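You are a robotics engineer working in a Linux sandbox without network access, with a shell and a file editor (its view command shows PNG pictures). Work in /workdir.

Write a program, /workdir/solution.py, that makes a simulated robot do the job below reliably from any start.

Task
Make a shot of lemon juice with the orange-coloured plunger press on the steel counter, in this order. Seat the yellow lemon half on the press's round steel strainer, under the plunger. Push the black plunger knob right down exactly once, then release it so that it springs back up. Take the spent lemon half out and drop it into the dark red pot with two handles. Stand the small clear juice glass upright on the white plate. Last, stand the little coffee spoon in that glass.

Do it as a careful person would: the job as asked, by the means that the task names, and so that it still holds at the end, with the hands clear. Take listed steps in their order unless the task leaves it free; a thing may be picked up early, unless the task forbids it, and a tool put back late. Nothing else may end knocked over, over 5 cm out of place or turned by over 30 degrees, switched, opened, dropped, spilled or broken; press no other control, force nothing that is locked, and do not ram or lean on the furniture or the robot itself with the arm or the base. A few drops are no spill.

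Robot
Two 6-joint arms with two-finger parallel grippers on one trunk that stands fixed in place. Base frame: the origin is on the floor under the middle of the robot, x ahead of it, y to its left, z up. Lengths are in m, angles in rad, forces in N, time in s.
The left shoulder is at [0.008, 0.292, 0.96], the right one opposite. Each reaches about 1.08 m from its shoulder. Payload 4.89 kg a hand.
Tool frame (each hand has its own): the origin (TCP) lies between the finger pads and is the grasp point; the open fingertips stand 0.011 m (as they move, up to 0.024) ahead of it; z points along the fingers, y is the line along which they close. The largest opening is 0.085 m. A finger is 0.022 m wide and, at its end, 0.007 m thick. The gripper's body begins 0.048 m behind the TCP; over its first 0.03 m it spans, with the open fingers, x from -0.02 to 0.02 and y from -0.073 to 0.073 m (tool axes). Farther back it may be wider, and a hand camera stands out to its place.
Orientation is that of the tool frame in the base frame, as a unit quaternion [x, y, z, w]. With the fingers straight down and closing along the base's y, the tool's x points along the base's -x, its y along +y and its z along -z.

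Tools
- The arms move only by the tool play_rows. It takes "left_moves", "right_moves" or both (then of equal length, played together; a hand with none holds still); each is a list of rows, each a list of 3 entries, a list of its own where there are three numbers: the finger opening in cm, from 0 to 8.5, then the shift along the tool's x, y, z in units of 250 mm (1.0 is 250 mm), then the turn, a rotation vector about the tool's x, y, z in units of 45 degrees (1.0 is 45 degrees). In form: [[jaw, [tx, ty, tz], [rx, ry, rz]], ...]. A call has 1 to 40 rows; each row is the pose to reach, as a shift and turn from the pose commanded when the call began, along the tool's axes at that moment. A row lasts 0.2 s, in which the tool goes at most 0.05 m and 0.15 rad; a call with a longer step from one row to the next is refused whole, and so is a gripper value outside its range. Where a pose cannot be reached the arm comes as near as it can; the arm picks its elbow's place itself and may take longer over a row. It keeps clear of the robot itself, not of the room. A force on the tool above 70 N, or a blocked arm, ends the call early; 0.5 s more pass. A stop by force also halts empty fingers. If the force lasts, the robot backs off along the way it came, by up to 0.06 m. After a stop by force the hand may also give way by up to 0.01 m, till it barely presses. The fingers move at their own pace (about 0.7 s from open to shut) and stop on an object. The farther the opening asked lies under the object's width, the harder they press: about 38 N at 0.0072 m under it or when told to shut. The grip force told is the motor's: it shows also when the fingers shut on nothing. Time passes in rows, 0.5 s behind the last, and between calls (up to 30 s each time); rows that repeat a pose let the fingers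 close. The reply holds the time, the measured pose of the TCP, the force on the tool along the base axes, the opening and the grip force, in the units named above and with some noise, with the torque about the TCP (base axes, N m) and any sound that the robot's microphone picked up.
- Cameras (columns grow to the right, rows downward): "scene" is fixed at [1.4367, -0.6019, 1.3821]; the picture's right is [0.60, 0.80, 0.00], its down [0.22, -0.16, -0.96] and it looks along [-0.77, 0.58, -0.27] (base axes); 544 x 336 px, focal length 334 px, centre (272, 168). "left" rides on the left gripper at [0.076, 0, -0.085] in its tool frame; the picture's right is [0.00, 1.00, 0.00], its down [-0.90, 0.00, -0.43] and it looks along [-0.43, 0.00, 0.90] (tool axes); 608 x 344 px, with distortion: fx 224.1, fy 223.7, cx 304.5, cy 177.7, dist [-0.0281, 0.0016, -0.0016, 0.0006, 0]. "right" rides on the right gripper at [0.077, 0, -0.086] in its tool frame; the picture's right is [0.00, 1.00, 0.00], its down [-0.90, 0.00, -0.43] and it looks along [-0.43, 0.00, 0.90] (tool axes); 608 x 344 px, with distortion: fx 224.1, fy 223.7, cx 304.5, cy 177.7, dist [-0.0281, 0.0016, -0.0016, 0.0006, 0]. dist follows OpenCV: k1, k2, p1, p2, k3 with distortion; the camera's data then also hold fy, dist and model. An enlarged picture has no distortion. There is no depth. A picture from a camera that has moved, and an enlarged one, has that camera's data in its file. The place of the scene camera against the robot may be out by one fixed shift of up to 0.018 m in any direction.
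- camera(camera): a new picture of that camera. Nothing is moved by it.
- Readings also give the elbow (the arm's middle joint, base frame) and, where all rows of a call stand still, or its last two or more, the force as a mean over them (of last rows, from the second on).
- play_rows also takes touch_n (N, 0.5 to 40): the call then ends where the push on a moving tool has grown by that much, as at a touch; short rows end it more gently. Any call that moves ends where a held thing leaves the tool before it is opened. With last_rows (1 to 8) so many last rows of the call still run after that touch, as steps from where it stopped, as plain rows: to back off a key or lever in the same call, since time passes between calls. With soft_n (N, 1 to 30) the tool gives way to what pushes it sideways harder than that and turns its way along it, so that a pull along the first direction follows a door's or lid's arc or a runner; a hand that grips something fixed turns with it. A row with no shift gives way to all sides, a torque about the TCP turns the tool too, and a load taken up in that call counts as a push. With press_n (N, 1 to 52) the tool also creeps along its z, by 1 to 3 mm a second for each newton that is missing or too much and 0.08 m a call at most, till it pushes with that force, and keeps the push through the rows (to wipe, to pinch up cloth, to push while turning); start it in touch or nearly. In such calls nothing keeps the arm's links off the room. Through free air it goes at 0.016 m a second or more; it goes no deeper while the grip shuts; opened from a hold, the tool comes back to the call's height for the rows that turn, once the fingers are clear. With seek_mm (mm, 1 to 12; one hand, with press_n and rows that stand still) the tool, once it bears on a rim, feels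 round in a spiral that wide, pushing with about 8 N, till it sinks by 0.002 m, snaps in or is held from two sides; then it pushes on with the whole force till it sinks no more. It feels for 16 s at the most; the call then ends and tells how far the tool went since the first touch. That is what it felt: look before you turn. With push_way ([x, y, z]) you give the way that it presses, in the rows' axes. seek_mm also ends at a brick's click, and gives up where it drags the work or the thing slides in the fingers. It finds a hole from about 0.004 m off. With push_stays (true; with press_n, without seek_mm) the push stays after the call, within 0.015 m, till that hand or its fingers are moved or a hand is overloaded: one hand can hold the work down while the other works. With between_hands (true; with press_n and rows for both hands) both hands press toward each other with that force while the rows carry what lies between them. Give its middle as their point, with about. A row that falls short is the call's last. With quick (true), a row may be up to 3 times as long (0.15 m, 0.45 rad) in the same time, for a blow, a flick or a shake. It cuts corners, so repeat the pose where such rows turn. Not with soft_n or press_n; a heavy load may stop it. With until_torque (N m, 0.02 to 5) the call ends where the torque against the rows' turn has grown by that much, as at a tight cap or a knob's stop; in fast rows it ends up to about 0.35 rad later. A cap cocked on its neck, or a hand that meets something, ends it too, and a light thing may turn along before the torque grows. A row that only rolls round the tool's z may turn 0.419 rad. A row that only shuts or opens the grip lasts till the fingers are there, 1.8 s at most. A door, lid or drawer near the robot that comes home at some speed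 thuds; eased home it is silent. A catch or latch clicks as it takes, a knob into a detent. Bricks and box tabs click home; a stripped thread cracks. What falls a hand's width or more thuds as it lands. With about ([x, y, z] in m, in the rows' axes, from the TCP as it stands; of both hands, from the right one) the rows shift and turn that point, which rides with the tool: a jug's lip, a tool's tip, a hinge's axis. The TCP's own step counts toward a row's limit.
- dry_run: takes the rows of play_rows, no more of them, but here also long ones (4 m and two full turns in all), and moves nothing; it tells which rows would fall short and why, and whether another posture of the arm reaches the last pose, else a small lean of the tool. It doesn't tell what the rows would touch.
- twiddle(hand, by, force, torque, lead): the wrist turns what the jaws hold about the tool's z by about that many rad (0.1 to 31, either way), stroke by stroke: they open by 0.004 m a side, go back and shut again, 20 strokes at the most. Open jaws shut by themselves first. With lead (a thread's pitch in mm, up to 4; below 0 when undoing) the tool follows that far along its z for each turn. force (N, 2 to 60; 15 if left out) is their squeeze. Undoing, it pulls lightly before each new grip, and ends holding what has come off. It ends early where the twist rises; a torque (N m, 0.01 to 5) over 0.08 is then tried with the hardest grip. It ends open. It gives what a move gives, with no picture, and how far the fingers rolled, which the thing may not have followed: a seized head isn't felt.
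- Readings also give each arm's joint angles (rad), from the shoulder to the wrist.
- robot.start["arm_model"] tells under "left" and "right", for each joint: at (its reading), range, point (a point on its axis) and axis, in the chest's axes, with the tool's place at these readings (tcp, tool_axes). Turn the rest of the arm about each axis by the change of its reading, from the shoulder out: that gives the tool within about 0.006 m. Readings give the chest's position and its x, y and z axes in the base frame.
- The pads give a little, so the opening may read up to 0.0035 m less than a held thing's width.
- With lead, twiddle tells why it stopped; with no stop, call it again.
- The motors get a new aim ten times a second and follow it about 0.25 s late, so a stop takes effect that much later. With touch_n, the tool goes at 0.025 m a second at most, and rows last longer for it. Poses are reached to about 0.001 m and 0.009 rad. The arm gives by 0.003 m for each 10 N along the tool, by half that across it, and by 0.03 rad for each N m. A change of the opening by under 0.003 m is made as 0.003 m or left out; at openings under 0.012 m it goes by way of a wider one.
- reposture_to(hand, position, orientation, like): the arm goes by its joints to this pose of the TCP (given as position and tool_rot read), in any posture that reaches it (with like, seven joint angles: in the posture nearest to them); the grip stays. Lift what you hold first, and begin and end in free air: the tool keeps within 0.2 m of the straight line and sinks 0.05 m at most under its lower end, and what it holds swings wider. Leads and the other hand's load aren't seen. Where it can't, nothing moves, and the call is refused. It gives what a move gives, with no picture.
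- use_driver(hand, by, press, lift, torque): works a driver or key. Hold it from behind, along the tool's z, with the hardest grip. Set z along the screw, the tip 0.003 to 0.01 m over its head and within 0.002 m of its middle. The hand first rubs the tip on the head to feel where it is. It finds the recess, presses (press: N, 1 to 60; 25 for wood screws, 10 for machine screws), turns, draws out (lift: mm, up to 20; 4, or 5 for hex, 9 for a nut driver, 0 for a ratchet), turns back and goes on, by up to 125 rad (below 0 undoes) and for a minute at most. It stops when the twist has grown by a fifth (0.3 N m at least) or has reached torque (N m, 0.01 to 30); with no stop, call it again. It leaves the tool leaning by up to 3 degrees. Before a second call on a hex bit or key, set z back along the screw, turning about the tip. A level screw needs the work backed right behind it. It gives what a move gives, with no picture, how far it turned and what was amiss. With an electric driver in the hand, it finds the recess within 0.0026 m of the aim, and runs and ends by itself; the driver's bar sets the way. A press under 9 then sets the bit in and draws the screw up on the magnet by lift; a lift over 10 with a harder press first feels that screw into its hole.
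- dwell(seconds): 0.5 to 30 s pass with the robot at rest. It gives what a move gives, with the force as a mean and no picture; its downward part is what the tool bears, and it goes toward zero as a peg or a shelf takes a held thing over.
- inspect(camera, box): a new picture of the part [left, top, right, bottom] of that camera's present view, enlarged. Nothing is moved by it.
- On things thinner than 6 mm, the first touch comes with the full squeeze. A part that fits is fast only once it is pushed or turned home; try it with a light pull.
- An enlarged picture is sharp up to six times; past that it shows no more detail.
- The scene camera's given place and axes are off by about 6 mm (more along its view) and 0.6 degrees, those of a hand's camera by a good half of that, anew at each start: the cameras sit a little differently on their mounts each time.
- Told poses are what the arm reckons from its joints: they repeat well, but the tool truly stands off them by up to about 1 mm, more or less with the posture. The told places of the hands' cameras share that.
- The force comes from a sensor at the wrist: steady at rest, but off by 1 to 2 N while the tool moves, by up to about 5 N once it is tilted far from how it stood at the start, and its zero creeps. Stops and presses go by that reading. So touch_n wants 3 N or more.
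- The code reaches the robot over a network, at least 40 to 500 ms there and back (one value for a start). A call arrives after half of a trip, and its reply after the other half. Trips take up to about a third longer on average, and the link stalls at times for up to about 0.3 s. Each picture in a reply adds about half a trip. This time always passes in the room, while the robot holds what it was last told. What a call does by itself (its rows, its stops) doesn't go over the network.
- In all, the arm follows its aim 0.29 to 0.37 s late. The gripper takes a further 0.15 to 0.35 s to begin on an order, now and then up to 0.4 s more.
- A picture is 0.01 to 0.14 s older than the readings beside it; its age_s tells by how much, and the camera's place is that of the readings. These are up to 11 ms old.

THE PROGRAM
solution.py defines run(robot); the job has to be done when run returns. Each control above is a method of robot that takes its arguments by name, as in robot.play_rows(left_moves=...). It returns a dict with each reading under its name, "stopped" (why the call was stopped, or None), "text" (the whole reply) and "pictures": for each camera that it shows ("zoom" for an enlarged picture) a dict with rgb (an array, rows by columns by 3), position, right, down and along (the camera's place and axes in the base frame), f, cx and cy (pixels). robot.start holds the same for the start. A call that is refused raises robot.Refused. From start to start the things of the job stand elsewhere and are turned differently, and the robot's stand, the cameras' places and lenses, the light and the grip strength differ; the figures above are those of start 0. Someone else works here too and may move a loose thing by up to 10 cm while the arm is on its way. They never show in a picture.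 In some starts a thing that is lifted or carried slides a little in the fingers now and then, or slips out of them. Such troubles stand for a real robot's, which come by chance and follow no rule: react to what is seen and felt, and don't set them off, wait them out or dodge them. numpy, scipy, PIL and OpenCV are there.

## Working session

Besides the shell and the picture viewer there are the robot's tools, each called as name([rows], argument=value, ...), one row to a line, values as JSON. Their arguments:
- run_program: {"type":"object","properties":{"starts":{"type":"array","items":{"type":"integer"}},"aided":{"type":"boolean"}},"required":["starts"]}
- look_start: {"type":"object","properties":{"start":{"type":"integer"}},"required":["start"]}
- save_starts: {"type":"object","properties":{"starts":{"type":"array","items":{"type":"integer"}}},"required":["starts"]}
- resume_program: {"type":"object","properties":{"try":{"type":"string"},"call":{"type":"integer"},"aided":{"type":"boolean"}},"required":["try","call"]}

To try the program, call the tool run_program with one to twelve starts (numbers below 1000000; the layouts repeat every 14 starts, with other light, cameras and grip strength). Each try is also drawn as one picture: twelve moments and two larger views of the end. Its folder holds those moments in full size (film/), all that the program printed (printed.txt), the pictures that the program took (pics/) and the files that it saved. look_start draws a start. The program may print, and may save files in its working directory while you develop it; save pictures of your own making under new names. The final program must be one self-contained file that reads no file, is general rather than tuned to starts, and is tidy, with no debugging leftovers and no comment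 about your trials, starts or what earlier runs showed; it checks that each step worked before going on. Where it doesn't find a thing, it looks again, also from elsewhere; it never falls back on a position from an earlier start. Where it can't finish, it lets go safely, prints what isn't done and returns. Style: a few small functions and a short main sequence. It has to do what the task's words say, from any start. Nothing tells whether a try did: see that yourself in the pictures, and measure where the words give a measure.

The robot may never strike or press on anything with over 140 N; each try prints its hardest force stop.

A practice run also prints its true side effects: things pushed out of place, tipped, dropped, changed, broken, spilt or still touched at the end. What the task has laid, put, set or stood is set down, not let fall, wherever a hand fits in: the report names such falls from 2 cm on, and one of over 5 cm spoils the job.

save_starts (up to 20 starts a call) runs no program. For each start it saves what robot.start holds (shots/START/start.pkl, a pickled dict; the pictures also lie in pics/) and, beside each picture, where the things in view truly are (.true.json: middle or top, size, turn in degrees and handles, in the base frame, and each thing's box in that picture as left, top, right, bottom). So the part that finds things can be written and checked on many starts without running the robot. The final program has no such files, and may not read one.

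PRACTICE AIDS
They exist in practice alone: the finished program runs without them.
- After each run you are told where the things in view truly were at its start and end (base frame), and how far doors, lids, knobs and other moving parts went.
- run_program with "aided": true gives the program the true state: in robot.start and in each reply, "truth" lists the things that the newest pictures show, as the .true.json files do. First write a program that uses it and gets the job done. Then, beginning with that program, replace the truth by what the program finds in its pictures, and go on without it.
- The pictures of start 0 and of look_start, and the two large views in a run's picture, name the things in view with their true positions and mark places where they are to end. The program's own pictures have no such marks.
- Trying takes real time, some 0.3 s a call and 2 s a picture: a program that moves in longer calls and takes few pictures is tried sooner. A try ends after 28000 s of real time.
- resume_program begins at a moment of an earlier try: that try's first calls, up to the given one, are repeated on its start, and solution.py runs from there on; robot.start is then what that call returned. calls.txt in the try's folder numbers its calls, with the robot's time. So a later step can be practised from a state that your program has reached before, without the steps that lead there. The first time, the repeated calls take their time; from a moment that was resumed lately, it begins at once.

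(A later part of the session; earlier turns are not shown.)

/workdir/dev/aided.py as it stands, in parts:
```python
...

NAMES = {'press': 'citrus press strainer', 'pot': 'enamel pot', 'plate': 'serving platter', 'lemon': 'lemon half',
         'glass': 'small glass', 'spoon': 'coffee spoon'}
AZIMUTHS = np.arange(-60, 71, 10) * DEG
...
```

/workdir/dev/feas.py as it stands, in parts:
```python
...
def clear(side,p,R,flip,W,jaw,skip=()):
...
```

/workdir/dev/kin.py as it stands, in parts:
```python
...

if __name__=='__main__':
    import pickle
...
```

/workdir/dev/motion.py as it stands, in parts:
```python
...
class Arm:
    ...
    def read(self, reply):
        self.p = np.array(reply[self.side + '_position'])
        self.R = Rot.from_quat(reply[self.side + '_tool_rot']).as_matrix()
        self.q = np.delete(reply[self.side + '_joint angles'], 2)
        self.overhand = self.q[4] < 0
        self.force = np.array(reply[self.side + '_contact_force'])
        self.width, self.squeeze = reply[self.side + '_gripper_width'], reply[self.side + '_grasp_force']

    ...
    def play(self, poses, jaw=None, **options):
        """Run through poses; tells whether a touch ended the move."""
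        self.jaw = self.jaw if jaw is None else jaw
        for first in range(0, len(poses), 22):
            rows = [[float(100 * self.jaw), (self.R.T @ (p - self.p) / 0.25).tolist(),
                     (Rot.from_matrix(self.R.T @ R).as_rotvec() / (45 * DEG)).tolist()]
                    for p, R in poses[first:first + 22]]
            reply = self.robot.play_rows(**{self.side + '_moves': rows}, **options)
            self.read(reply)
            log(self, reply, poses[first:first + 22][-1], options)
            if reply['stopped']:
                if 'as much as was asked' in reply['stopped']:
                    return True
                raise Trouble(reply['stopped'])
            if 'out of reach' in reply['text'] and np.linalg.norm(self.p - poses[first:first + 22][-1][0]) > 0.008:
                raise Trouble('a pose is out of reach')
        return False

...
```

View /workdir/runs/014_start1/film.png

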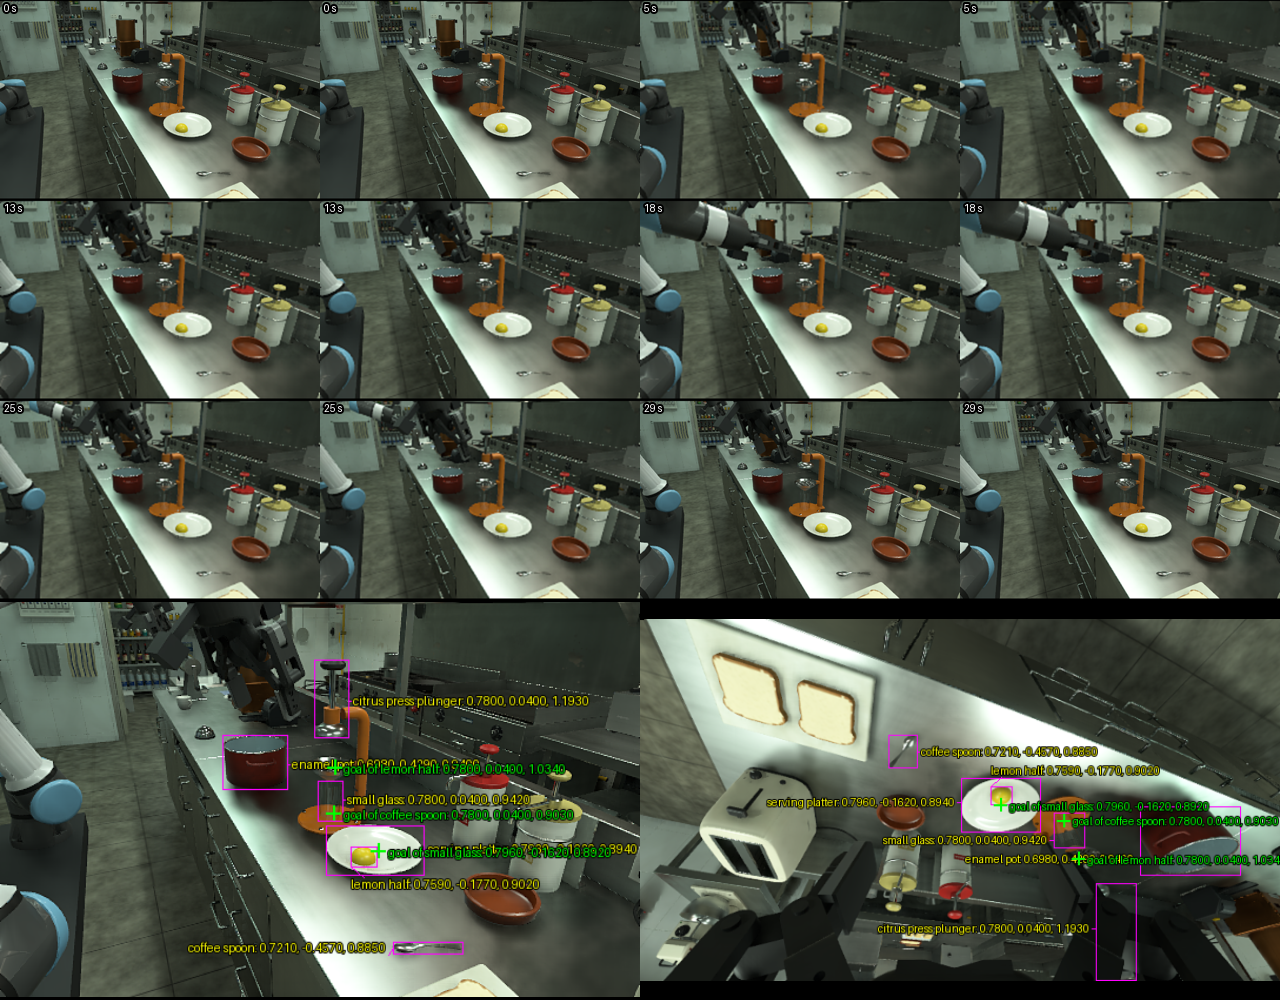

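```bash
cd /workdir && python3 - <<'EOF'
import pickle,numpy as np
from scipy.spatial.transform import Rotation as Rot
for i in range(14):
    s=pickle.load(open(f'shots/{i}/start.pkl','rb'))
    for side in ('left','right'):
        c=s['pictures'][side]; R=Rot.from_quat(s[side+'_tool_rot']).as_matrix(); p=np.array(s[side+'_position'])
        print(i,side,(R.T@(np.array(c['position'])-p)).round(4),(R.T@c['along']).round(3),(R.T@c['right']).round(3),c['f'],c['cx'],c['cy'],c['rgb'].shape, np.round(s[side+'_position'],2), np.round(s[side+'_joint angles'],2) if side=='right' else '')
print(c.keys())
import glob
for f in sorted(glob.glob('runs/012_start8/*.pkl'))[:8]:
    d=pickle.load(open(f,'rb')); c=d['pic']; print(f,c['rgb'].shape,c['f'],c['cx'],c['cy'],(d['R'].T@c['along']).round(3), [k for k in c])
EOF
```

```text
0 left [ 0.0768 -0.0009 -0.0856] [-0.431  0.001  0.902] [ 0.     1.    -0.001] 224.1 304.5 177.7 (344, 608, 3) [0.36 0.15 1.34] 
0 right [ 0.0769  0.0009 -0.0867] [-0.43   0.001  0.903] [ 0.     1.    -0.001] 224.1 304.5 177.7 (344, 608, 3) [ 0.37 -0.12  1.38] [ 0.44 -0.02  0.    0.95  0.93  1.57  0.45]
1 left [ 0.0764 -0.0007 -0.0866] [-0.432  0.001  0.902] [ 0.002  1.    -0.   ] 224.1 304.5 177.7 (344, 608, 3) [0.36 0.14 1.34] 
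1 right [ 0.0772  0.0002 -0.0866] [-0.431  0.001  0.902] [ 0.001  1.    -0.001] 224.1 304.5 177.7 (344, 608, 3) [ 0.35 -0.16  1.38] [ 0.37 -0.1   0.    1.02  0.91  1.57  0.37]
2 left [ 0.0778  0.0007 -0.087 ] [-0.432  0.     0.902] [ 0.  1. -0.] 224.1 304.5 177.7 (344, 608, 3) [0.38 0.08 1.34] 
2 right [ 0.076  -0.0001 -0.0864] [-0.432 -0.     0.902] [-0.  1. -0.] 224.1 304.5 177.7 (344, 608, 3) [ 0.35 -0.17  1.34] [ 0.36 -0.17  0.    1.19  1.02  1.57  0.36]
3 left [ 0.0767 -0.0013 -0.0868] [-0.43  -0.001  0.903] [0.    1.    0.001] 224.1 304.5 177.7 (344, 608, 3) [0.38 0.08 1.34] 
3 right [ 0.0784  0.0007 -0.0862] [-0.429 -0.001  0.903] [-0.     1.     0.001] 224.1 304.5 177.7 (344, 608, 3) [ 0.35 -0.17  1.37] [ 0.35 -0.14  0.    1.09  0.95  1.57  0.35]
4 left [ 0.0763  0.0009 -0.0867] [-0.43  -0.     0.903] [0.001 1.    0.001] 224.1 304.5 177.7 (344, 608, 3) [0.35 0.17 1.34] 
4 right [ 0.0768 -0.0007 -0.0864] [-0.43   0.001  0.903] [0.002 1.    0.   ] 224.1 304.5 177.7 (344, 608, 3) [ 0.38 -0.08  1.34] [0.53 0.03 0.   1.   1.04 1.57 0.53]
5 left [ 0.0762  0.0012 -0.0869] [-0.429  0.     0.903] [-0.  1. -0.] 224.1 304.5 177.7 (344, 608, 3) [0.37 0.1  1.39] 
5 right [ 0.0772 -0.0006 -0.0865] [-0.43   0.001  0.903] [ 0.001  1.    -0.001] 224.1 304.5 177.7 (344, 608, 3) [ 0.34 -0.19  1.34] [ 0.32 -0.22  0.    1.23  1.01  1.57  0.32]
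6 left [ 0.0774  0.0012 -0.0868] [-0.432  0.001  0.902] [-0.     1.    -0.001] 224.1 304.5 177.7 (344, 608, 3) [0.38 0.08 1.34] 
6 right [ 0.076  -0.0003 -0.0868] [-0.43   0.     0.903] [-0.001  1.    -0.   ] 224.1 304.5 177.7 (344, 608, 3) [ 0.32 -0.23  1.39] [ 0.22 -0.24  0.    1.09  0.85  1.57  0.22]
7 left [ 0.0775 -0.0006 -0.0868] [-0.43   0.     0.903] [ 0.001  1.    -0.   ] 224.1 304.5 177.7 (344, 608, 3) [0.37 0.1  1.34] 
7 right [ 0.0769  0.0006 -0.0865] [-0.431  0.     0.902] [ 0.001  1.    -0.   ] 224.1 304.5 177.7 (344, 608, 3) [ 0.31 -0.23  1.4 ] [ 0.22 -0.24  0.    1.07  0.83  1.57  0.22]
8 left [ 0.0759 -0.0005 -0.0869] [-0.431 -0.001  0.903] [0.001 1.    0.001] 224.1 304.5 177.7 (344, 608, 3) [0.36 0.15 1.34] 
8 right [ 0.0777 -0.0001 -0.0865] [-0.43  -0.     0.903] [-0.001  1.    -0.   ] 224.1 304.5 177.7 (344, 608, 3) [ 0.36 -0.15  1.34] [ 0.39 -0.14  0.    1.16  1.03  1.57  0.39]
9 left [ 0.0765 -0.0009 -0.0868] [-0.431  0.001  0.902] [-0.     1.    -0.001] 224.1 304.5 177.7 (344, 608, 3) [0.37 0.1  1.34] 
9 right [ 0.0771  0.0001 -0.0864] [-0.431  0.001  0.902] [-0.     1.    -0.001] 224.1 304.5 177.7 (344, 608, 3) [ 0.34 -0.18  1.34] [ 0.32 -0.22  0.    1.22  1.01  1.57  0.32]
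10 left [ 0.0762  0.0008 -0.0868] [-0.431  0.     0.903] [-0.002  1.    -0.001] 224.1 304.5 177.7 (344, 608, 3) [0.37 0.11 1.34] 
10 right [ 0.0769 -0.0007 -0.0864] [-0.431 -0.     0.902] [-0.001  1.     0.   ] 224.1 304.5 177.7 (344, 608, 3) [ 0.34 -0.19  1.34] [ 0.32 -0.22  0.    1.23  1.01  1.57  0.32]
11 left [ 0.0764  0.0011 -0.0866] [-0.432  0.001  0.902] [ 0.002  1.    -0.   ] 224.1 304.5 177.7 (344, 608, 3) [0.35 0.16 1.34] 
11 right [ 0.0765 -0.0005 -0.0864] [-0.431 -0.     0.902] [0. 1. 0.] 224.1 304.5 177.7 (344, 608, 3) [ 0.36 -0.14  1.39] [ 0.42 -0.03  0.    0.92  0.88  1.57  0.41]
12 left [ 0.0763 -0.0008 -0.0866] [-0.429 -0.     0.903] [0.    1.    0.001] 224.1 304.5 177.7 (344, 608, 3) [0.36 0.15 1.34] 
12 right [ 0.0774  0.     -0.0865] [-0.429 -0.001  0.903] [0.    1.    0.001] 224.1 304.5 177.7 (344, 608, 3) [ 0.36 -0.14  1.36] [ 0.42 -0.08  0.    1.05  0.97  1.57  0.42]
13 left [ 0.078  -0.0001 -0.0868] [-0.43  -0.001  0.903] [-0.002  1.     0.   ] 224.1 304.5 177.7 (344, 608, 3) [0.37 0.13 1.37] 
13 right [ 0.0763  0.0005 -0.0869] [-0.43  -0.     0.903] [-0.001  1.    -0.   ] 224.1 304.5 177.7 (344, 608, 3) [ 0.35 -0.17  1.34] [ 0.35 -0.18  0.    1.2   1.02  1.57  0.36]
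dict_keys(['position', 'right', 'down', 'along', 'f', 'cx', 'cy', 'fy', 'dist', 'model', 'age_s', 'rgb'])
runs/012_start8/01_survey-left.pkl (346, 608, 3) 208.9 305.5 176.4 [-0.431 -0.001  0.902] ['position', 'right', 'down', 'along', 'f', 'cx', 'cy', 'age_s', 'rgb']
runs/012_start8/02_survey-right.pkl (346, 608, 3) 208.9 305.5 176.4 [-0.43  -0.001  0.903] ['position', 'right', 'down', 'along', 'f', 'cx', 'cy', 'age_s', 'rgb']
runs/012_start8/03_press-a.pkl (346, 608, 3) 370.6 305.0 210.7 [-0.43  -0.001  0.903] ['position', 'right', 'down', 'along', 'f', 'cx', 'cy', 'age_s', 'rgb']
runs/012_start8/04_press-b.pkl (346, 608, 3) 370.6 305.0 207.3 [-0.43   0.001  0.903] ['position', 'right', 'down', 'along', 'f', 'cx', 'cy', 'age_s', 'rgb']
runs/012_start8/05_glass-ready.pkl (346, 608, 3) 314.9 304.2 239.3 [-0.431  0.     0.902] ['position', 'right', 'down', 'along', 'f', 'cx', 'cy', 'age_s', 'rgb']
runs/012_start8/06_glass-centred.pkl (346, 608, 3) 313.5 304.2 238.3 [-0.433 -0.     0.901] ['position', 'right', 'down', 'along', 'f', 'cx', 'cy', 'age_s', 'rgb']
runs/012_start8/07_lemon-ready.pkl (346, 608, 3) 292.6 304.2 121.2 [-0.43  -0.001  0.903] ['position', 'right', 'down', 'along', 'f', 'cx', 'cy', 'age_s', 'rgb']
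runs/012_start8/08_lemon-grasp.pkl (346, 608, 3) 208.9 305.5 176.4 [-0.431 -0.     0.902] ['position', 'right', 'down', 'along', 'f', 'cx', 'cy', 'age_s', 'rgb']
```

```bash
mkdir -p /workdir/dev/old && cd /workdir && cp dev/motion.py dev/aided.py dev/old/ && cat > dev/p1_motion.py <<'EOF'
"""Make a shot of lemon juice with the plunger press and serve it on the plate with a spoon."""
from itertools import product

import cv2
import numpy as np
from scipy import ndimage
from scipy.spatial.transform import Rotation as Rot

UP = np.array([0.0, 0.0, 1.0])
AHEAD = np.array([1.0, 0.0, 0.0])
DEG = np.pi / 180

# Heights and sizes of the things, in metres.
COUNTER = 0.88
BASE_TOP, BASE_R, POST = COUNTER + 0.012, 0.087, 0.0965 * AHEAD
GRATE, STRAINER_R = COUNTER + 0.154, 0.058
KNOB_TOP, STROKE = COUNTER + 0.415, 0.086
PLATE_FLOOR, PLATE_RIM, PLATE_R = COUNTER + 0.009, COUNTER + 0.028, 0.107
POT_RIM, POT_R = COUNTER + 0.12, 0.1
LEMON_R, LEMON_H = 0.029, 0.027
GLASS_FOOT_R, GLASS_R, GLASS_H, GLASS_FLOOR = 0.027, 0.033, 0.1, 0.011
SPOON_LENGTH = 0.119

# The right arm; the left one is its mirror image.
SHOULDER = np.array([0.06, -0.42, 0.96])
UPPER_ARM, FOREARM, WRIST_OFFSET, WRIST_LINK, HAND = 0.425, 0.392, 0.134, 0.1, 0.242
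JOINT_LOW = np.array([-2.9, -1.6, 0.25, -1.1, 0.3, -3.02])
JOINT_HIGH = np.array([2.9, 1.9, 2.7, 4.7, 2.47, 3.02])
OPEN = 0.085
EYE = np.array([0.077, 0, -0.086])
EYE_AXES = np.array([[0, 1, 0], [-0.902, 0, -0.431], [-0.431, 0, 0.902]])
FRAME, FOCAL = np.array([608, 344]), 224
AZIMUTHS = np.arange(-70, 71, 10) * DEG


class Trouble(Exception):
    """A step did not work."""


# ---------------------------------------------------------------- geometry

def heading(angle):
    return np.stack([np.cos(angle), np.sin(angle), 0 * angle], axis=-1)


def bearing(vector):
    return np.arctan2(vector[1], vector[0])


def at(point, z):
    return np.array([point[0], point[1], z])


def apart(a, b):
    return np.hypot(a[0] - b[0], a[1] - b[1])


def grid(*ranges):
    return np.array(list(product(*[np.linspace(*r) for r in ranges])))


def aim(azimuth, pitch, camera=1):
    """Tool axes for fingers that close level; the camera is above them (1) or below (-1)."""
    z = heading(azimuth) * np.cos(pitch) - UP * np.sin(pitch)
    x = camera * (heading(azimuth) * np.sin(pitch) + UP * np.cos(pitch))
    return np.column_stack([x, np.cross(z, x), z])


def moved(pose, by):
    return pose[0] + by, pose[1]


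def route(poses, step, turn):
    """Closely spaced poses along the straight ways between the given ones, without the first."""
    way = []
    for (p0, R0), (p1, R1) in zip(poses, poses[1:]):
        spin = Rot.from_matrix(R0.T @ R1).as_rotvec()
        n = int(np.ceil(max(1, np.linalg.norm(p1 - p0) / step, np.linalg.norm(spin) / turn)))
        way += [(p0 + (p1 - p0) * t, R0 @ Rot.from_rotvec(spin * t).as_matrix()) for t in np.arange(1, n + 1) / n]
    return way


def tip_reach(opening):
    """How far the fingertips stand ahead of the TCP."""
    return 0.011 + 0.013 * np.sqrt(max(0.0, 1 - (opening / OPEN) ** 2))


# ---------------------------------------------------------------- one arm

class Arm:
    """An arm and its camera. Its wrist hangs under the hand or, flipped, stands over it."""

    def __init__(self, robot, side):
        self.robot, self.side, self.jaw = robot, side, OPEN
        self.mirror = np.array([1, 1 if side == 'right' else -1, 1])
        self.read(robot.start)

    def read(self, reply):
        self.p = np.array(reply[self.side + '_position'])
        self.R = Rot.from_quat(reply[self.side + '_tool_rot']).as_matrix()
        self.q = np.delete(reply[self.side + '_joint angles'], 2)
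        self.flipped = bool(self.q[4] < 0)
        self.force = np.array(reply[self.side + '_contact_force'])
        self.width, self.squeeze = reply[self.side + '_gripper_width'], reply[self.side + '_grasp_force']
        return reply

    def forward(self, q):
        """The tool's place and axes, and points along the forearm and wrist."""
        out, inward = heading(q[0]), heading(q[0] + np.pi / 2)
        elbow = SHOULDER + UPPER_ARM * (np.sin(q[1]) * out + np.cos(q[1]) * UP)
        end = elbow + FOREARM * (np.sin(q[1] + q[2]) * out + np.cos(q[1] + q[2]) * UP)
        slope = q[3] - q[1] - q[2]
        link = np.cos(slope) * out + np.sin(slope) * UP
        z = np.sin(q[4]) * np.cross(inward, link) + np.cos(q[4]) * inward
        x = -link * np.cos(q[5]) - np.cross(z, link) * np.sin(q[5])
        wrist = end + WRIST_OFFSET * inward
        bones = np.vstack([np.linspace(elbow, end, 8), np.linspace(end - 0.02 * inward, wrist, 4),
                           np.linspace(wrist - 0.025 * link, wrist + WRIST_LINK * link, 4)]) * self.mirror
        x, z = x * self.mirror, z * self.mirror
        return bones[-1] + HAND * z, np.column_stack([x, np.cross(z, x), z]), bones

    def inverse(self, pose, flipped):
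        """Joint angles for a pose with the elbow up, or None."""
        x, z = pose[1][:, 0] * self.mirror, pose[1][:, 2] * self.mirror
        centre = pose[0] * self.mirror - HAND * z - SHOULDER
        swing = bearing(centre) - np.arcsin(min(1, WRIST_OFFSET / np.hypot(*centre[:2])))
        out = heading(swing)
        slope = np.arctan2(z @ out, -z[2]) - np.pi * flipped
        link = np.cos(slope) * out + np.sin(slope) * UP
        far, high = (centre - WRIST_LINK * link) @ out, centre[2] - WRIST_LINK * link[2]
        stretch = (far ** 2 + high ** 2 - UPPER_ARM ** 2 - FOREARM ** 2) / (2 * UPPER_ARM * FOREARM)
        bend = np.arccos(np.clip(stretch, -1, 1))
        lean = np.arctan2(far, high) - np.arctan2(FOREARM * np.sin(bend), UPPER_ARM + FOREARM * np.cos(bend))
        q = np.array([swing, lean, bend, slope + lean + bend, np.arccos(z @ heading(swing + np.pi / 2)),
                      np.arctan2(-x @ np.cross(z, link), -x @ link)])
        return q * [1, 1, 1, 1, 1 - 2 * flipped, 1] if np.all((q > JOINT_LOW) & (q < JOINT_HIGH)) else None

    def swing(self, *stations):
        """Poses along the way by the joints through the given joint angles."""
        poses, stations = [(self.p, self.R)], [self.q, *stations]
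        for a, b in zip(stations, stations[1:]):
            n = int(np.ceil(max(1, np.linalg.norm((b - a)[:3]) / 0.04, np.linalg.norm(b - a) / 0.11)))
            poses += [self.forward(q)[:2] for q in np.linspace(a, b, n + 1)[1:]]
        return route(poses, 0.048, 0.145)

    def rows(self, poses, **options):
        moves = [[float(100 * self.jaw), (self.R.T @ (p - self.p) / 0.25).tolist(),
                  (Rot.from_matrix(self.R.T @ R).as_rotvec() / (45 * DEG)).tolist()] for p, R in poses]
        return log(self, self.read(self.robot.play_rows(**{self.side + '_moves': moves}, **options)), poses[-1], options)  # DEV

    def play(self, poses, **options):
        """Run through closely spaced poses; tells whether a touch ended the move."""
        for first in range(0, len(poses), 22):
            reply = self.rows(poses[first:first + 22], **options)
            if reply['stopped'] and 'as much as was asked' in reply['stopped']:
                return True
            if reply['stopped']:
                raise Trouble(reply['stopped'].split(';')[0])
            if 'out of reach' in reply['text'] and np.linalg.norm(self.p - poses[first:first + 22][-1][0]) > 0.008:
                raise Trouble('a pose is out of reach')
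        return False

    def go(self, *poses, step=0.035, **options):
        return self.play(route([(self.p, self.R), *poses], step, 0.13), **options)

    def shift(self, by, **options):
        return self.go((self.p + by, self.R), **options)

    def creep(self, *poses, slack=0.0, step=0.005):
        """Go slowly where nothing should be met, or only within slack of the end."""
        if self.go(*poses, step=step, touch_n=6) and np.linalg.norm(self.p - poses[-1][0]) > slack:
            raise Trouble('something is in the way')

    def grip(self, jaw):
        self.jaw = jaw
        self.rows([(self.p, self.R)] * 4)

    def holds(self, narrowest=0.002):
        return self.squeeze > 4 and self.width > narrowest

    def picture(self, target=None, size=0.15):
        """A picture of what lies within size of the target, or of the whole view."""
        box = np.array([[0, 0], FRAME])
        if target is not None:
            *across, depth = EYE_AXES @ (self.R.T @ (target - self.p) - EYE)
            middle = FRAME / 2 + FOCAL * np.array(across) / max(depth, 0.01)
            if np.all((middle > 0) & (middle < FRAME)):
                half = max(30, FOCAL * size / depth) * FRAME / FRAME[1]
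                box = np.clip([middle - half, middle + half], 0, FRAME)
        reply = self.robot.inspect(camera=self.side, box=box.astype(int).ravel().tolist())
        return Picture(reply['pictures']['zoom'], self, reply)  # DEV


# ---------------------------------------------------------------- keeping clear

def hand_outline(opening):
    """Points on the fingers, the gripper's body, its connector box and the camera, in the tool frame."""
    tip, half = tip_reach(opening), opening / 2
    finger = np.vstack([grid((-0.011, 0.011, 2), (half, half + 0.008, 2), (tip, tip - 0.038, 4)),
                        grid((-0.015, 0.015, 2), (half, half + 0.032, 3), (tip - 0.05, tip - 0.05, 1))])
    body = grid((-0.02, 0.02, 2), (-0.073, 0.073, 9), (-0.048, -0.095, 4))
    barrel = [0.0385 * heading(a) + z * UP for a in np.arange(16) * np.pi / 8 for z in (-0.106, -0.13, -0.16, -0.2)]
    box = grid((-0.055, -0.037, 2), (-0.018, 0.018, 2), (-0.084, -0.122, 3))
    camera = [(x, y, z) for y in (-0.015, 0, 0.015) for x, z in (
        (0.1, -0.108), (0.076, -0.119), (0.066, -0.097), (0.079, -0.091), (0.092, -0.085), (0.05, -0.111))]
    return np.vstack([finger, finger * [1, -1, 1], body, barrel, box, camera])


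def distance(points, places):
    """How far each point is from the counter and from what stands on or over it."""
    x, y, z = (points - COUNTER * UP).T
    if 'press' not in places:
        return z

    def radius(centre):
        return np.hypot(x - centre[0], y - centre[1])

    def corner(a, b):
        return np.hypot(np.maximum(a, 0), np.maximum(b, 0)) + np.minimum(np.maximum(a, b), 0)

    def cylinder(centre, r, bottom, top):
        return corner(radius(centre) - r, np.maximum(z - top, bottom - z))

    press = places['press']
    counter = corner(press[0] - 0.245 - x, z - 0.035 * (y < press[1] - 0.56))
    shelf = corner(press[0] - 0.02 - x, np.maximum(0.53 - z, press[1] + 0.18 - y))
    pumps = corner(press[0] + 0.17 - x, np.maximum(z - 0.3, y - press[1] + 0.15))
    funnel = np.maximum(cylinder(press, STRAINER_R, 0.118, 0.16), 0.574 * (radius(press) - 0.007) - 0.819 * (z - 0.118))
    cup = np.maximum(cylinder(press, 0.043, 0.245, 0.272), 0.7 * (radius(press) - 0.043 + z - 0.252))
    gaps = [counter, shelf, pumps, funnel, cup, cylinder(press, BASE_R, -1, 0.017), cylinder(press + POST, 0.015, -1, 0.305),
            cylinder(press, 0.02, 0.27, 0.305), cylinder(press, 0.008, 0.27, 0.4), cylinder(press, 0.03, 0.395, 0.415)]
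    if 'pot' in places:
        gaps += [corner(np.abs(radius(places['pot']) - POT_R + 0.003) - 0.003, z - 0.12),
                 corner(np.abs(radius(places['pot']) - 0.122) - 0.023, np.abs(z - 0.083) - 0.013)]
    for name, r, top in (('plate', 0.11, 0.028), ('lemon', LEMON_R, 0.036), ('glass', GLASS_R, 0.112)):
        if name in places:
            gaps.append(cylinder(places[name], r, -1, top))
    return np.min(gaps, axis=0)


def clearance(arm, flipped, poses, places, outline):
    """The least gap between the arm and the things along the poses; -1 where the arm cannot follow them."""
    angles = []
    for pose in poses:
        angles.append(arm.inverse(pose, flipped))
        if angles[-1] is None or np.abs(angles[-1] - angles[-2:][0]).max() > 2:
            return -1.0
    hand = np.vstack([p + outline @ R.T for p, R in poses])
    bones = np.vstack([arm.forward(q)[2] for q in angles])
    return min(distance(hand, places).min(), distance(bones, places).min() - 0.055)


def drawn_in(q):
    """The same heading and hand, with the arm folded back from the counter."""
    return np.array([q[0], -0.15, 1.95, max(JOINT_LOW[3], q[3] - q[1] - q[2] + 1.8), q[4], q[5]])
EOF
cat > dev/p2_aided.py <<'EOF'


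# ---------------------------------------------------------------- stand-in for seeing
import pickle
NAMES = {'press': 'citrus press strainer', 'pot': 'enamel pot', 'plate': 'serving platter', 'lemon': 'lemon half',
         'glass': 'small glass', 'spoon': 'coffee spoon'}
TRUTH, COUNT = {}, [0]


def log(arm, reply, goal, options):
    print(f"  t={reply['t']:.1f} {arm.side} p={arm.p.round(4)} err={((arm.p - goal[0]) * 1000).round(1)} F={arm.force.round(1)} w={arm.width} g={arm.squeeze}",
          options or '', (reply['stopped'] or '')[:110], [l for l in reply['text'].split('\n') if 'heard' in l or 'out of reach' in l] or '')
    return reply


class Picture:
    def __init__(self, data, arm, reply):
        self.data, self.arm = data, arm
        for t in ([] if TRUTH else arm.robot.start.get('truth', [])) + reply.get('truth', []):
            TRUTH[t['name']] = t
        self.seen = [t['name'] for t in reply.get('truth', [])]

    def dump(self, label):
        COUNT[0] += 1
        arm = self.arm
        pickle.dump(dict(pic=self.data, truth=dict(TRUTH), seen=self.seen, p=arm.p, R=arm.R, width=arm.width, side=arm.side, label=label),
                    open(f'{COUNT[0]:02d}_{label}.pkl', 'wb'))


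def finder(name):
    def find(picture, places, reach):
        picture.dump(name)
        t = TRUTH.get(NAMES[name])
        if t is None:
            return None
        print('PIC', COUNT[0], name, picture.arm.side, t.get('centre', t.get('top')), t.get('tilt'), t.get('yaw'), NAMES[name] in picture.seen)
        if name == 'spoon':
            return np.r_[at(t['centre'], t['foot_top_z'][0]), t['yaw'] * DEG]
        return at(t['top'], BASE_TOP) if name == 'press' else at(t['centre'], t['foot_top_z'][0])
    return find


FINDERS = {name: finder(name) for name in NAMES}


def has_juice(picture, glass):
    picture.dump('juice')
    return True


def lemon_in_pot(picture, pot):
    picture.dump('inpot')
    return apart(TRUTH['lemon half']['centre'], pot) < 0.1


def knob_is_up(picture, press):
    picture.dump('knob')
    print('knob', TRUTH['citrus press plunger']['now'])
    return True


def spoon_in_glass(picture, glass):
    picture.dump('stood')
    return TRUTH['coffee spoon']['tilt'] > 45
EOF
cat > dev/p3_steps.py <<'EOF'


# ---------------------------------------------------------------- both arms and what they know

class Cell:
    def __init__(self, robot):
        self.robot, self.places, self.pushed = robot, {}, False
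        self.arms = Arm(robot, 'right'), Arm(robot, 'left')

    def other(self, arm):
        return self.arms[arm is self.arms[0]]

    def best(self, way, choices, outline, flips=(False,), but=None):
        """The arm, posture and choice whose way, a list of poses, keeps the most room with the least twisting."""
        places = {name: place for name, place in self.places.items() if name != but}
        scored = []
        for arm, flipped, choice in product(self.arms, flips, choices):
            poses = way(*choice)
            if all(arm.inverse(pose, flipped) is not None for pose in poses):
                room = clearance(arm, flipped, poses[:1] + route(poses, 0.04, 0.3), places, outline)
                angles = np.abs([arm.inverse(pose, flipped) for pose in poses])
                strain = 0.004 * np.abs(angles[:, 4] - np.pi / 2).max() - 0.005 * angles[:, 2].min()
                scored.append((min(room, 0.025) - strain, room, arm, flipped, choice))
        _, room, *plan = max(scored, key=lambda entry: entry[0], default=(0, -1))
        print('plan', plan and (plan[0].side, plan[1], np.round(np.array(plan[2]) / DEG).tolist()), round(room, 4))  # DEV
        if room < -0.01:
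            raise Trouble('there is no way to reach it')
        return plan

    def travel(self, arm, pose):
        """Go through free air by the joints, drawing the arm in if the direct way is not clear."""
        goal, outline = arm.inverse(pose, arm.flipped), hand_outline(OPEN)
        if goal is None:
            raise Trouble('a pose is out of reach')
        ways = [arm.swing(*stations, goal) for stations in (
            [], [drawn_in(goal)], [drawn_in(arm.q)], [drawn_in(arm.q), drawn_in(goal)])]
        rooms = [min(0.025, clearance(arm, arm.flipped, way[2:-2] or way, self.places, outline)) for way in ways]
        print('travel', np.round(rooms, 3))  # DEV
        arm.play(ways[np.argmax(rooms)])
        arm.go(pose)

    def park(self, arm, flipped=False):
        """Stand in front of the counter with the camera on it."""
        def rest(flipped):
            if flipped:
                return np.array([0.5, -0.35, 1.3]) * arm.mirror, aim(15 * DEG * arm.mirror[1], 20 * DEG)
            return np.array([0.47, -0.4, 1.3]) * arm.mirror, aim(20 * DEG * arm.mirror[1], 56 * DEG, -1)

        arm.jaw = OPEN
        if np.linalg.norm(arm.p - rest(arm.flipped)[0]) > 0.01:
            self.travel(arm, rest(arm.flipped))
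        if arm.flipped != flipped:
            p, R = rest(flipped)
            arm.read(self.robot.reposture_to(hand=arm.side, position=p.tolist(), orientation=Rot.from_matrix(R).as_quat().tolist(),
                                             like=np.insert(arm.inverse((p, R), flipped), 2, 0).tolist()))

    def bring(self, arm, flipped, pose, jaw=OPEN):
        self.park(self.other(arm))
        if arm.flipped != flipped:
            self.park(arm, flipped)
        arm.jaw = jaw
        self.travel(arm, pose)

    def view(self, target, azimuth, elevation, away):
        """Point a camera at the target from near the given direction; returns that arm."""
        def way(turn, camera):
            R = aim(azimuth + turn, elevation - camera * 15 * DEG, camera)
            return [(target - away * aim(azimuth + turn, elevation)[:, 2] - R @ EYE, R)]

        arm, flipped, choice = self.best(way, list(product((0, -15 * DEG, 15 * DEG), (-1, 1))), hand_outline(OPEN))
        self.bring(arm, flipped, way(*choice)[0])
        return arm

    def sees(self, name, arm, near=True):
        """Look for a thing near its last place, or on the whole counter, and note where it is."""
        near = near and name in self.places
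        picture = arm.picture(self.places[name][:3] if near else None)
        place = FINDERS[name](picture, self.places, 0.125 if near else None)
        if place is not None:
            self.places[name] = place
        return place is not None

    def look(self, name, arm):
        """Find a thing anew without moving; tells how far it is from where it was believed to be."""
        before = self.places[name]
        if not (self.sees(name, arm) or self.sees(name, self.other(arm))):
            raise Trouble(f'the {name} is not where it was')
        return apart(self.places[name], before)

    def search(self, name):
        """Find a thing from the parking places or else from closer by."""
        for near, arm in product((True, False), self.arms[::-1] if name == 'pot' else self.arms):
            self.park(arm)
            if self.sees(name, arm, near):
                return
        middle = self.places.get('press', np.array([0.88, 0, COUNTER])) - 0.08 * AHEAD
        spots = [self.places[name][:3]] * (name in self.places) + [middle + [0, y, 0] for y in (-0.4, -0.15, 0.15, 0.4)]
        for spot in spots:
            if self.sees(name, self.view(spot, 0, 55 * DEG, 0.4), False):
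                return
        raise Trouble(f'the {name} cannot be found')

    def reach(self, name, way, choices, outline, jaw, flips=(False,)):
        """Go to the first pose of the best way and look from there, until the thing lies as the way expects."""
        for _ in range(3):
            arm, flipped, choice = self.best(way, choices, outline, flips, but=name)
            self.bring(arm, flipped, way(*choice)[0], jaw)
            if self.look(name, arm) < 0.015:
                return arm, choice
        raise Trouble(f'the {name} does not stay in one place')

    def let_go(self):
        """Set down whatever is held, back away and park."""
        for arm in self.arms:
            if arm.holds():
                arm.go((at(arm.p, COUNTER), arm.R), step=0.005, touch_n=4)
                arm.grip(min(OPEN, arm.width + 0.02))
            if arm.p[0] > 0.52:
                arm.shift(0.01 * UP - 0.1 * arm.R[:, 2], step=0.005, touch_n=10)
            self.park(arm)


# ---------------------------------------------------------------- handling the glass

def glass_path(start, end, press):
    """Places of the glass's foot: it passes under the funnel from the front, between the bolts, and over the plate's rim."""
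    high, sliding = PLATE_RIM + 0.012, at(press, BASE_TOP + 0.002)

    def exit_from(place):
        if apart(place, press) < 0.06:
            return [at(place, sliding[2]), sliding - 0.055 * AHEAD, at(press - 0.105 * AHEAD, high)]
        between = heading(bearing(place - press)) - AHEAD
        return [at(place, high), at(press + 0.13 * heading(bearing(between)), high)]

    if max(apart(start, press), apart(end, press)) < 0.06:
        return [start, at(start, sliding[2]), at(end, sliding[2]), end]
    return [start, *exit_from(start), *exit_from(end)[::-1], end]


def carry_glass(cell, goal, height):
    """Take the glass by its sides and stand it on the middle of the press's base or of the plate."""
    def way(azimuth, pitch, turn):
        feet = glass_path(cell.places['glass'], at(cell.places[goal], height), cell.places['press'])
        turns = [0] * (len(feet) - 2) + [turn] * 2
        poses = [(foot + 0.066 * UP - 0.008 * heading(azimuth + t), aim(azimuth + t, pitch)) for foot, t in zip(feet, turns)]
        return [moved(poses[0], -0.11 * heading(azimuth)), *poses, moved(poses[-1], 0.005 * UP - 0.08 * heading(azimuth + turn))]

    turns = (0,) if goal == 'press' else (0, -25 * DEG, 25 * DEG)
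    choices = list(product(AZIMUTHS, (8 * DEG, 15 * DEG, 28 * DEG), turns))
    arm, choice = cell.reach('glass', way, choices, hand_outline(OPEN), OPEN, (True, False))
    ready, grasp, *path, over, _, _ = way(*choice)
    arm.go(moved(grasp, 0.55 * (ready[0] - grasp[0])))
    arm.creep(grasp, slack=0.006)
    arm.grip(0.04)
    if not arm.holds(0.052):
        raise Trouble('the glass is not in the fingers')
    arm.creep(*path[:3], *([] if path[3:] else [over]))
    arm.go(*path[3:], over, step=0.012)
    if goal == 'plate' and cell.look('plate', arm) > 0.015:
        arm.go(way(*choice)[-3], step=0.01)
        cell.look('plate', arm)
    over, stand, away = way(*choice)[-3:]
    arm.go(over, step=0.01)
    if not arm.go(moved(stand, -0.006 * UP), step=0.002, touch_n=3) or arm.p[2] > stand[0][2] + 0.012 or not arm.holds(0.052):
        print('NO PROPER TOUCH')  # DEV
    arm.grip(OPEN)
    cell.places['glass'] = at(cell.places[goal], height)
    arm.go(away, step=0.015)
    cell.look('glass', arm)


# ---------------------------------------------------------------- handling the lemon

def lemon_poses(place, azimuth):
    """Poses before, over and at a lemon; the fingertips' low corners pinch it at its cut edge."""
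    on_strainer = place[2] > GRATE - 0.01
    R, ahead = aim(azimuth, (31 if on_strainer else 37) * DEG), heading(azimuth)
    pinch = place + 0.002 * (ahead + UP) - R @ [-0.011, 0, tip_reach(2 * LEMON_R)], R
    if on_strainer:
        return [moved(pinch, 0.016 * UP - 0.115 * ahead), moved(pinch, 0.016 * UP - 0.004 * ahead), pinch]
    return [moved(pinch, 0.08 * UP - 0.04 * ahead), moved(pinch, 0.035 * UP), pinch]


def take_lemon(cell, ends, choices):
    """Pick the lemon up so that the hand can go on to one of the ends; returns the arm and the end's choice."""
    def way(azimuth, *choice):
        before, over, pinch = lemon_poses(cell.places['lemon'], azimuth)
        end = ends(*choice)
        return [before, over, pinch, over, before, (at(before[0], max(before[0][2], end[0][0][2])), before[1]), *end]

    choices = [(azimuth, *choice) for azimuth, choice in product(AZIMUTHS, choices) if abs(azimuth - choice[0]) < 45 * DEG]
    arm, choice = cell.reach('lemon', way, choices, BODY, 0.074)
    before, over, pinch, _, _, raised, *_ = way(*choice)
    arm.go(moved(over, 0.4 * (before[0] - over[0])))
    arm.creep(over)
    if arm.go(pinch, step=0.003, touch_n=3):
        arm.shift(0.002 * UP)
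    for jaw in (0.048, 0.044, 0.04):
        arm.grip(jaw)
        if arm.squeeze > 9:
            break
    arm.go(over, step=0.006)
    arm.go(before, raised, step=0.02)
    if not arm.holds(0.035):
        raise Trouble('the lemon is not in the fingers')
    return arm, choice[1:]


BODY = np.array([point for point in hand_outline(0.075) if point[2] < -0.02])


# ---------------------------------------------------------------- the steps

def find_the_things(cell):
    for name in ('press', 'plate', 'pot', 'lemon'):
        cell.search(name)
    arm = cell.view(cell.places['press'], 15 * DEG, 45 * DEG, 0.3)
    if not (cell.sees('press', arm) and cell.sees('glass', arm, False)):
        cell.search('glass')


def glass_is_centred(cell):
    return apart(cell.places['glass'], cell.places['press']) < 0.012


def put_the_glass_under_the_spout(cell):
    if not glass_is_centred(cell):
        carry_glass(cell, 'press', BASE_TOP)
    if not glass_is_centred(cell):
        raise Trouble('the glass stands beside the spout')


def lemon_is_seated(cell):
    return np.linalg.norm(cell.places['lemon'] - at(cell.places['press'], GRATE)) < 0.01


def seat_the_lemon(cell):
    def ends(azimuth):
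        return lemon_poses(at(cell.places['press'], GRATE), azimuth)

    if lemon_is_seated(cell):
        return
    arm, choice = take_lemon(cell, ends, [(azimuth,) for azimuth in AZIMUTHS])
    before, over, seat = ends(*choice)
    arm.go(before, moved(over, 0.4 * (before[0] - over[0])), step=0.025)
    arm.creep(over)
    arm.go(seat, step=0.0015, touch_n=3)
    arm.grip(0.074)
    cell.places['lemon'] = at(cell.places['press'], GRATE)
    arm.go(moved(over, 0.15 * (before[0] - over[0])), before, step=0.015)
    cell.look('lemon', arm)
    if not lemon_is_seated(cell):
        raise Trouble('the lemon does not lie on the middle of the strainer')


def bear_down(arm):
    """Push the knob down as hard as the wrist allows, easing sideways with it; returns how far it went."""
    free = arm.force
    if not arm.shift(-0.04 * UP, step=0.003, touch_n=3):
        raise Trouble('the knob was not met')
    top = arm.p[2]
    arm.shift(-0.058 * UP, step=0.008)
    for _ in range(20):
        push = arm.force - free
        if np.linalg.norm(arm.force) > 62 or top - arm.p[2] > STROKE:
            break
        arm.shift(0.0003 * push * [1, 1, 0] - min(0.008, (66 - arm.force[2]) / 2500) * UP, step=0.002)
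    for _ in range(2):  # DEV
        arm.read(arm.robot.dwell(seconds=1.5))
        print('dwell', arm.p.round(4), arm.force)  # DEV
    return top - arm.p[2]


def push_the_plunger(cell):
    knob = at(cell.places['press'], KNOB_TOP)

    def way(azimuth, pitch):
        R = aim(azimuth, pitch, -1)
        over = knob + 0.025 * UP - R @ [0.011, 0, tip_reach(0)], R
        return [moved(over, -0.1 * heading(azimuth)), over]

    def usable(azimuth, pitch):
        return way(azimuth, pitch)

    if cell.pushed:
        return
    arm, flipped, choice = cell.best(way, list(product(AZIMUTHS, (15 * DEG, 25 * DEG))), BODY)
    ready, over = way(*choice)
    cell.bring(arm, flipped, ready, 0.0)
    arm.go(over)
    watcher = cell.other(arm)
    cell.look('glass', watcher)
    cell.look('lemon', watcher)
    if not (glass_is_centred(cell) and lemon_is_seated(cell)):
        arm.go(ready)
        put_the_glass_under_the_spout(cell)
        seat_the_lemon(cell)
        raise Trouble('the glass or the lemon had been moved')
    cell.pushed = True
    stroke = bear_down(arm)
    knob_is_up(watcher.picture(knob), knob)  # DEV
    arm.shift(0.05 * UP, step=0.01)
    arm.go(over, ready, step=0.02)
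    print('stroke', stroke)  # DEV
    if not has_juice(watcher.picture(cell.places['glass'], 0.1), cell.places['glass']) or not knob_is_up(watcher.picture(knob), knob):
        raise Trouble('no juice')


def drop_the_lemon_into_the_pot(cell):
    def ends(azimuth, pitch):
        inside = at(cell.places['pot'], COUNTER + 0.062) + 0.03 * heading(azimuth), aim(azimuth, pitch)
        return [moved(inside, 0.125 * UP - 0.01 * heading(azimuth)), inside]

    cell.search('pot')
    arm, choice = take_lemon(cell, ends, list(product(AZIMUTHS, (55 * DEG, 65 * DEG))))
    for _ in range(3):
        arm.go(ends(*choice)[0], step=0.025)
        if cell.look('pot', arm) < 0.01:
            break
    above, inside = ends(*choice)
    arm.creep(inside, slack=0.05)
    arm.grip(0.074)
    arm.go(above, step=0.025)
    if not lemon_in_pot(arm.picture(cell.places['pot']), cell.places['pot']):
        raise Trouble('the lemon is not in the pot')
    del cell.places['lemon']


def stand_the_glass_on_the_plate(cell):
    cell.search('plate')
    carry_glass(cell, 'plate', PLATE_FLOOR)
    if apart(cell.places['glass'], cell.places['plate']) > 0.04:
        raise Trouble('the glass does not stand on the plate')


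def take_spoon(cell):
    """Pinch the end of the handle from above; returns the arm and, in its tool frame, the spoon's tip and direction."""
    def way(camera, pitch):
        spoon, along = cell.places['spoon'][:3], heading(cell.places['spoon'][3])
        R = aim(bearing(along), pitch, camera)
        pinch = spoon - (SPOON_LENGTH / 2 - 0.013) * along - tip_reach(0.03) * R[:, 2] + 0.011 * abs(np.cos(pitch)) * UP, R
        return [moved(pinch, 0.07 * UP), pinch]

    cell.search('spoon')
    arm, choice = cell.reach('spoon', way, list(product((1, -1), (90 * DEG, 78 * DEG))), BODY, OPEN)
    ready, pinch = way(*choice)
    arm.jaw = 0.03
    arm.go(moved(pinch, 0.012 * UP))
    arm.go(moved(pinch, -0.004 * UP), step=0.001, touch_n=3)
    arm.shift(0.001 * UP)
    arm.grip(0.0)
    spoon, along = cell.places['spoon'][:3], heading(cell.places['spoon'][3])
    tip = arm.R.T @ (spoon + SPOON_LENGTH / 2 * along + 0.005 * UP - arm.p)
    arm.go(ready, step=0.01)
    arm.picture().dump('held')  # DEV
    if not arm.holds():
        raise Trouble('the spoon is not in the fingers')
    return arm, tip, arm.R.T @ along


def stand_the_spoon_in_the_glass(cell):
    arm, tip, along = take_spoon(cell)

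    def way(azimuth):
        R = aim(azimuth, np.arcsin(along[2]) + 17 * DEG, -np.sign(along[0]))
        stand = cell.places['glass'] + GLASS_FLOOR * UP - 0.008 * heading(azimuth) - R @ tip, R
        over = moved(stand, 0.135 * UP + 0.006 * heading(azimuth))
        return [over, moved(over, -0.04 * UP), stand, moved(stand, 0.04 * UP - 0.08 * heading(azimuth))]

    cell.arms, both = (arm,), cell.arms
    _, _, choice = cell.best(way, [(azimuth,) for azimuth in AZIMUTHS], BODY)
    cell.arms = both
    arm.go((at(arm.p, COUNTER + 0.22), arm.R), step=0.02)
    cell.travel(arm, way(*choice)[0])
    if cell.look('glass', arm) > 0.015:
        arm.go(way(*choice)[0], step=0.02)
        cell.look('glass', arm)
    over, mouth, stand, away = way(*choice)
    arm.go(over, mouth, step=0.015)
    arm.go(moved(stand, -0.003 * UP), step=0.003, touch_n=3)
    if arm.p[2] > stand[0][2] + 0.015:
        arm.go(over, step=0.015)
        raise Trouble('the spoon does not go into the glass')
    arm.grip(0.025)
    arm.go(away, step=0.015)
    if not spoon_in_glass(arm.picture(cell.places['glass'] + 0.05 * UP, 0.1), cell.places['glass']):
        raise Trouble('the spoon does not stand in the glass')
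    cell.park(arm)
    for a in cell.arms:  # DEV
        spoon_in_glass(a.picture(cell.places['glass'] + 0.05 * UP, 0.1), cell.places['glass'])  # DEV


def attempt(cell, step, thing):
    """Try a step a few times, looking for its thing again after each failure."""
    for tried in range(3):
        try:
            if tried and thing:
                cell.search(thing)
            step(cell)
            return True
        except (Trouble, cell.robot.Refused) as trouble:
            print(f"{step.__name__.replace('_', ' ')}: {trouble}")
            cell.let_go()
    return False


def run(robot):
    cell = Cell(robot)
    steps = [(find_the_things, None), (put_the_glass_under_the_spout, 'glass'), (seat_the_lemon, 'lemon'), (push_the_plunger, None),
             (drop_the_lemon_into_the_pot, 'lemon'), (stand_the_glass_on_the_plate, 'glass'), (stand_the_spoon_in_the_glass, None)]
    while steps and (print('==', steps[0][0].__name__) or attempt(cell, *steps[0])):
        steps.pop(0)
    for step, _ in steps:
        print('Not done:', step.__name__.replace('_', ' '))
EOF
cat > dev/fake.py <<'EOF'
"""Kinematic stand-in for the robot: checks plans offline with the true places."""
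import sys, pickle, json, numpy as np, io, contextlib, time, os, re
from scipy.spatial.transform import Rotation as Rot
ns={}
exec(''.join(open(f'/workdir/dev/{f}.py').read() for f in ('p1_motion','p2_aided','p3_steps')),ns)
class Fake:
    class Refused(Exception): pass
    def __init__(s,i,jit=None):
        s.start=pickle.load(open(f'/workdir/shots/{i}/start.pkl','rb'))
        th={}
        for c in ['left','right','scene']:
            for t in json.load(open(f'/workdir/shots/{i}/pics/000_{c}.true.json'))['things']: th[t['name']]=t
        s.th=th; s.start['truth']=list(th.values()); s.state=dict(s.start); s.k={a:ns['Arm'](s,a) for a in ('left','right')}; s.t=0; s.held=None
        if jit: jit(th)
    def put(s,side,p,R,q):
        a=s.k[side]; a.p,a.R,a.q=p,R,q; a.flipped=bool(q[4]<0)
        s.state.update({side+'_position':a.p,side+'_tool_rot':Rot.from_matrix(a.R).as_quat(),side+'_joint angles':np.insert(a.q,2,0),'t':s.t})
    def reposture_to(s,hand,position,orientation,like):
        s.t+=3.4; s.put(hand,np.array(position),Rot.from_quat(orientation).as_matrix(),np.delete(like,2)); return dict(s.state)
    def play_rows(s,left_moves=None,right_moves=None,**kw):
        side='left' if left_moves else 'right'; a=s.k[side]; p0,R0=a.p,a.R; stopped=None
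        for j,t,r in (left_moves or right_moves):
            p=p0+R0@np.array(t)*.25; R=R0@Rot.from_rotvec(np.array(r)*np.pi/4).as_matrix()
            assert np.linalg.norm(p-a.p)<=0.05 and Rot.from_matrix(a.R.T@R).magnitude()<=0.15
            q=a.inverse((p,R),a.flipped)
            if q is None: print('!!!unreachable',p.round(3)); q=a.q
            s.t+=max(.2,np.linalg.norm(p-a.p)/0.025*('touch_n' in kw)); s.put(side,p,R,q)
            if 'touch_n' in kw and j==0 and 1.29<p[2]<1.312: stopped='as much as was asked'; break
        s.t+=.8
        if j<5 and s.held is None and s.state[side+'_gripper_width']>j/100+0.005:
            for n,w in (('small glass',0.059),('lemon half',0.052),('coffee spoon',0.011)):
                if np.linalg.norm(s.th[n]['centre']-a.p)<0.055 and j/100<w and s.held is None: s.held=n,w,a.R.T@(s.th[n]['centre']-a.p)
        if s.held:
            n,w,d=s.held; c=a.p+a.R@d; t=s.th[n]; dz=c[2]-t['centre'][2]
            s.th[n]=dict(t,centre=c.round(4).tolist(),foot_top_z=[z+dz for z in t['foot_top_z']],tilt=60 if n=='coffee spoon' else 0)
            if j/100>w: s.held=None
        s.state.update({side+'_gripper_width':s.held[1] if s.held else j/100,side+'_grasp_force':20 if s.held else 0})
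        return dict(s.state,text='',stopped=stopped)
    def inspect(s,**k): return dict(pictures={'zoom':None},truth=list(s.th.values()))
    def dwell(s,**k): return dict(s.state)
os.makedirs('/tmp/fk',exist_ok=True); os.chdir('/tmp/fk')
def go(i,jit=None):
    f=Fake(i,jit); buf=io.StringIO(); t0=time.time(); ns['TRUTH'].clear()
    try:
        with contextlib.redirect_stdout(buf): ns['run'](f)
    except Exception as e:
        import traceback; traceback.print_exc()
    out=''
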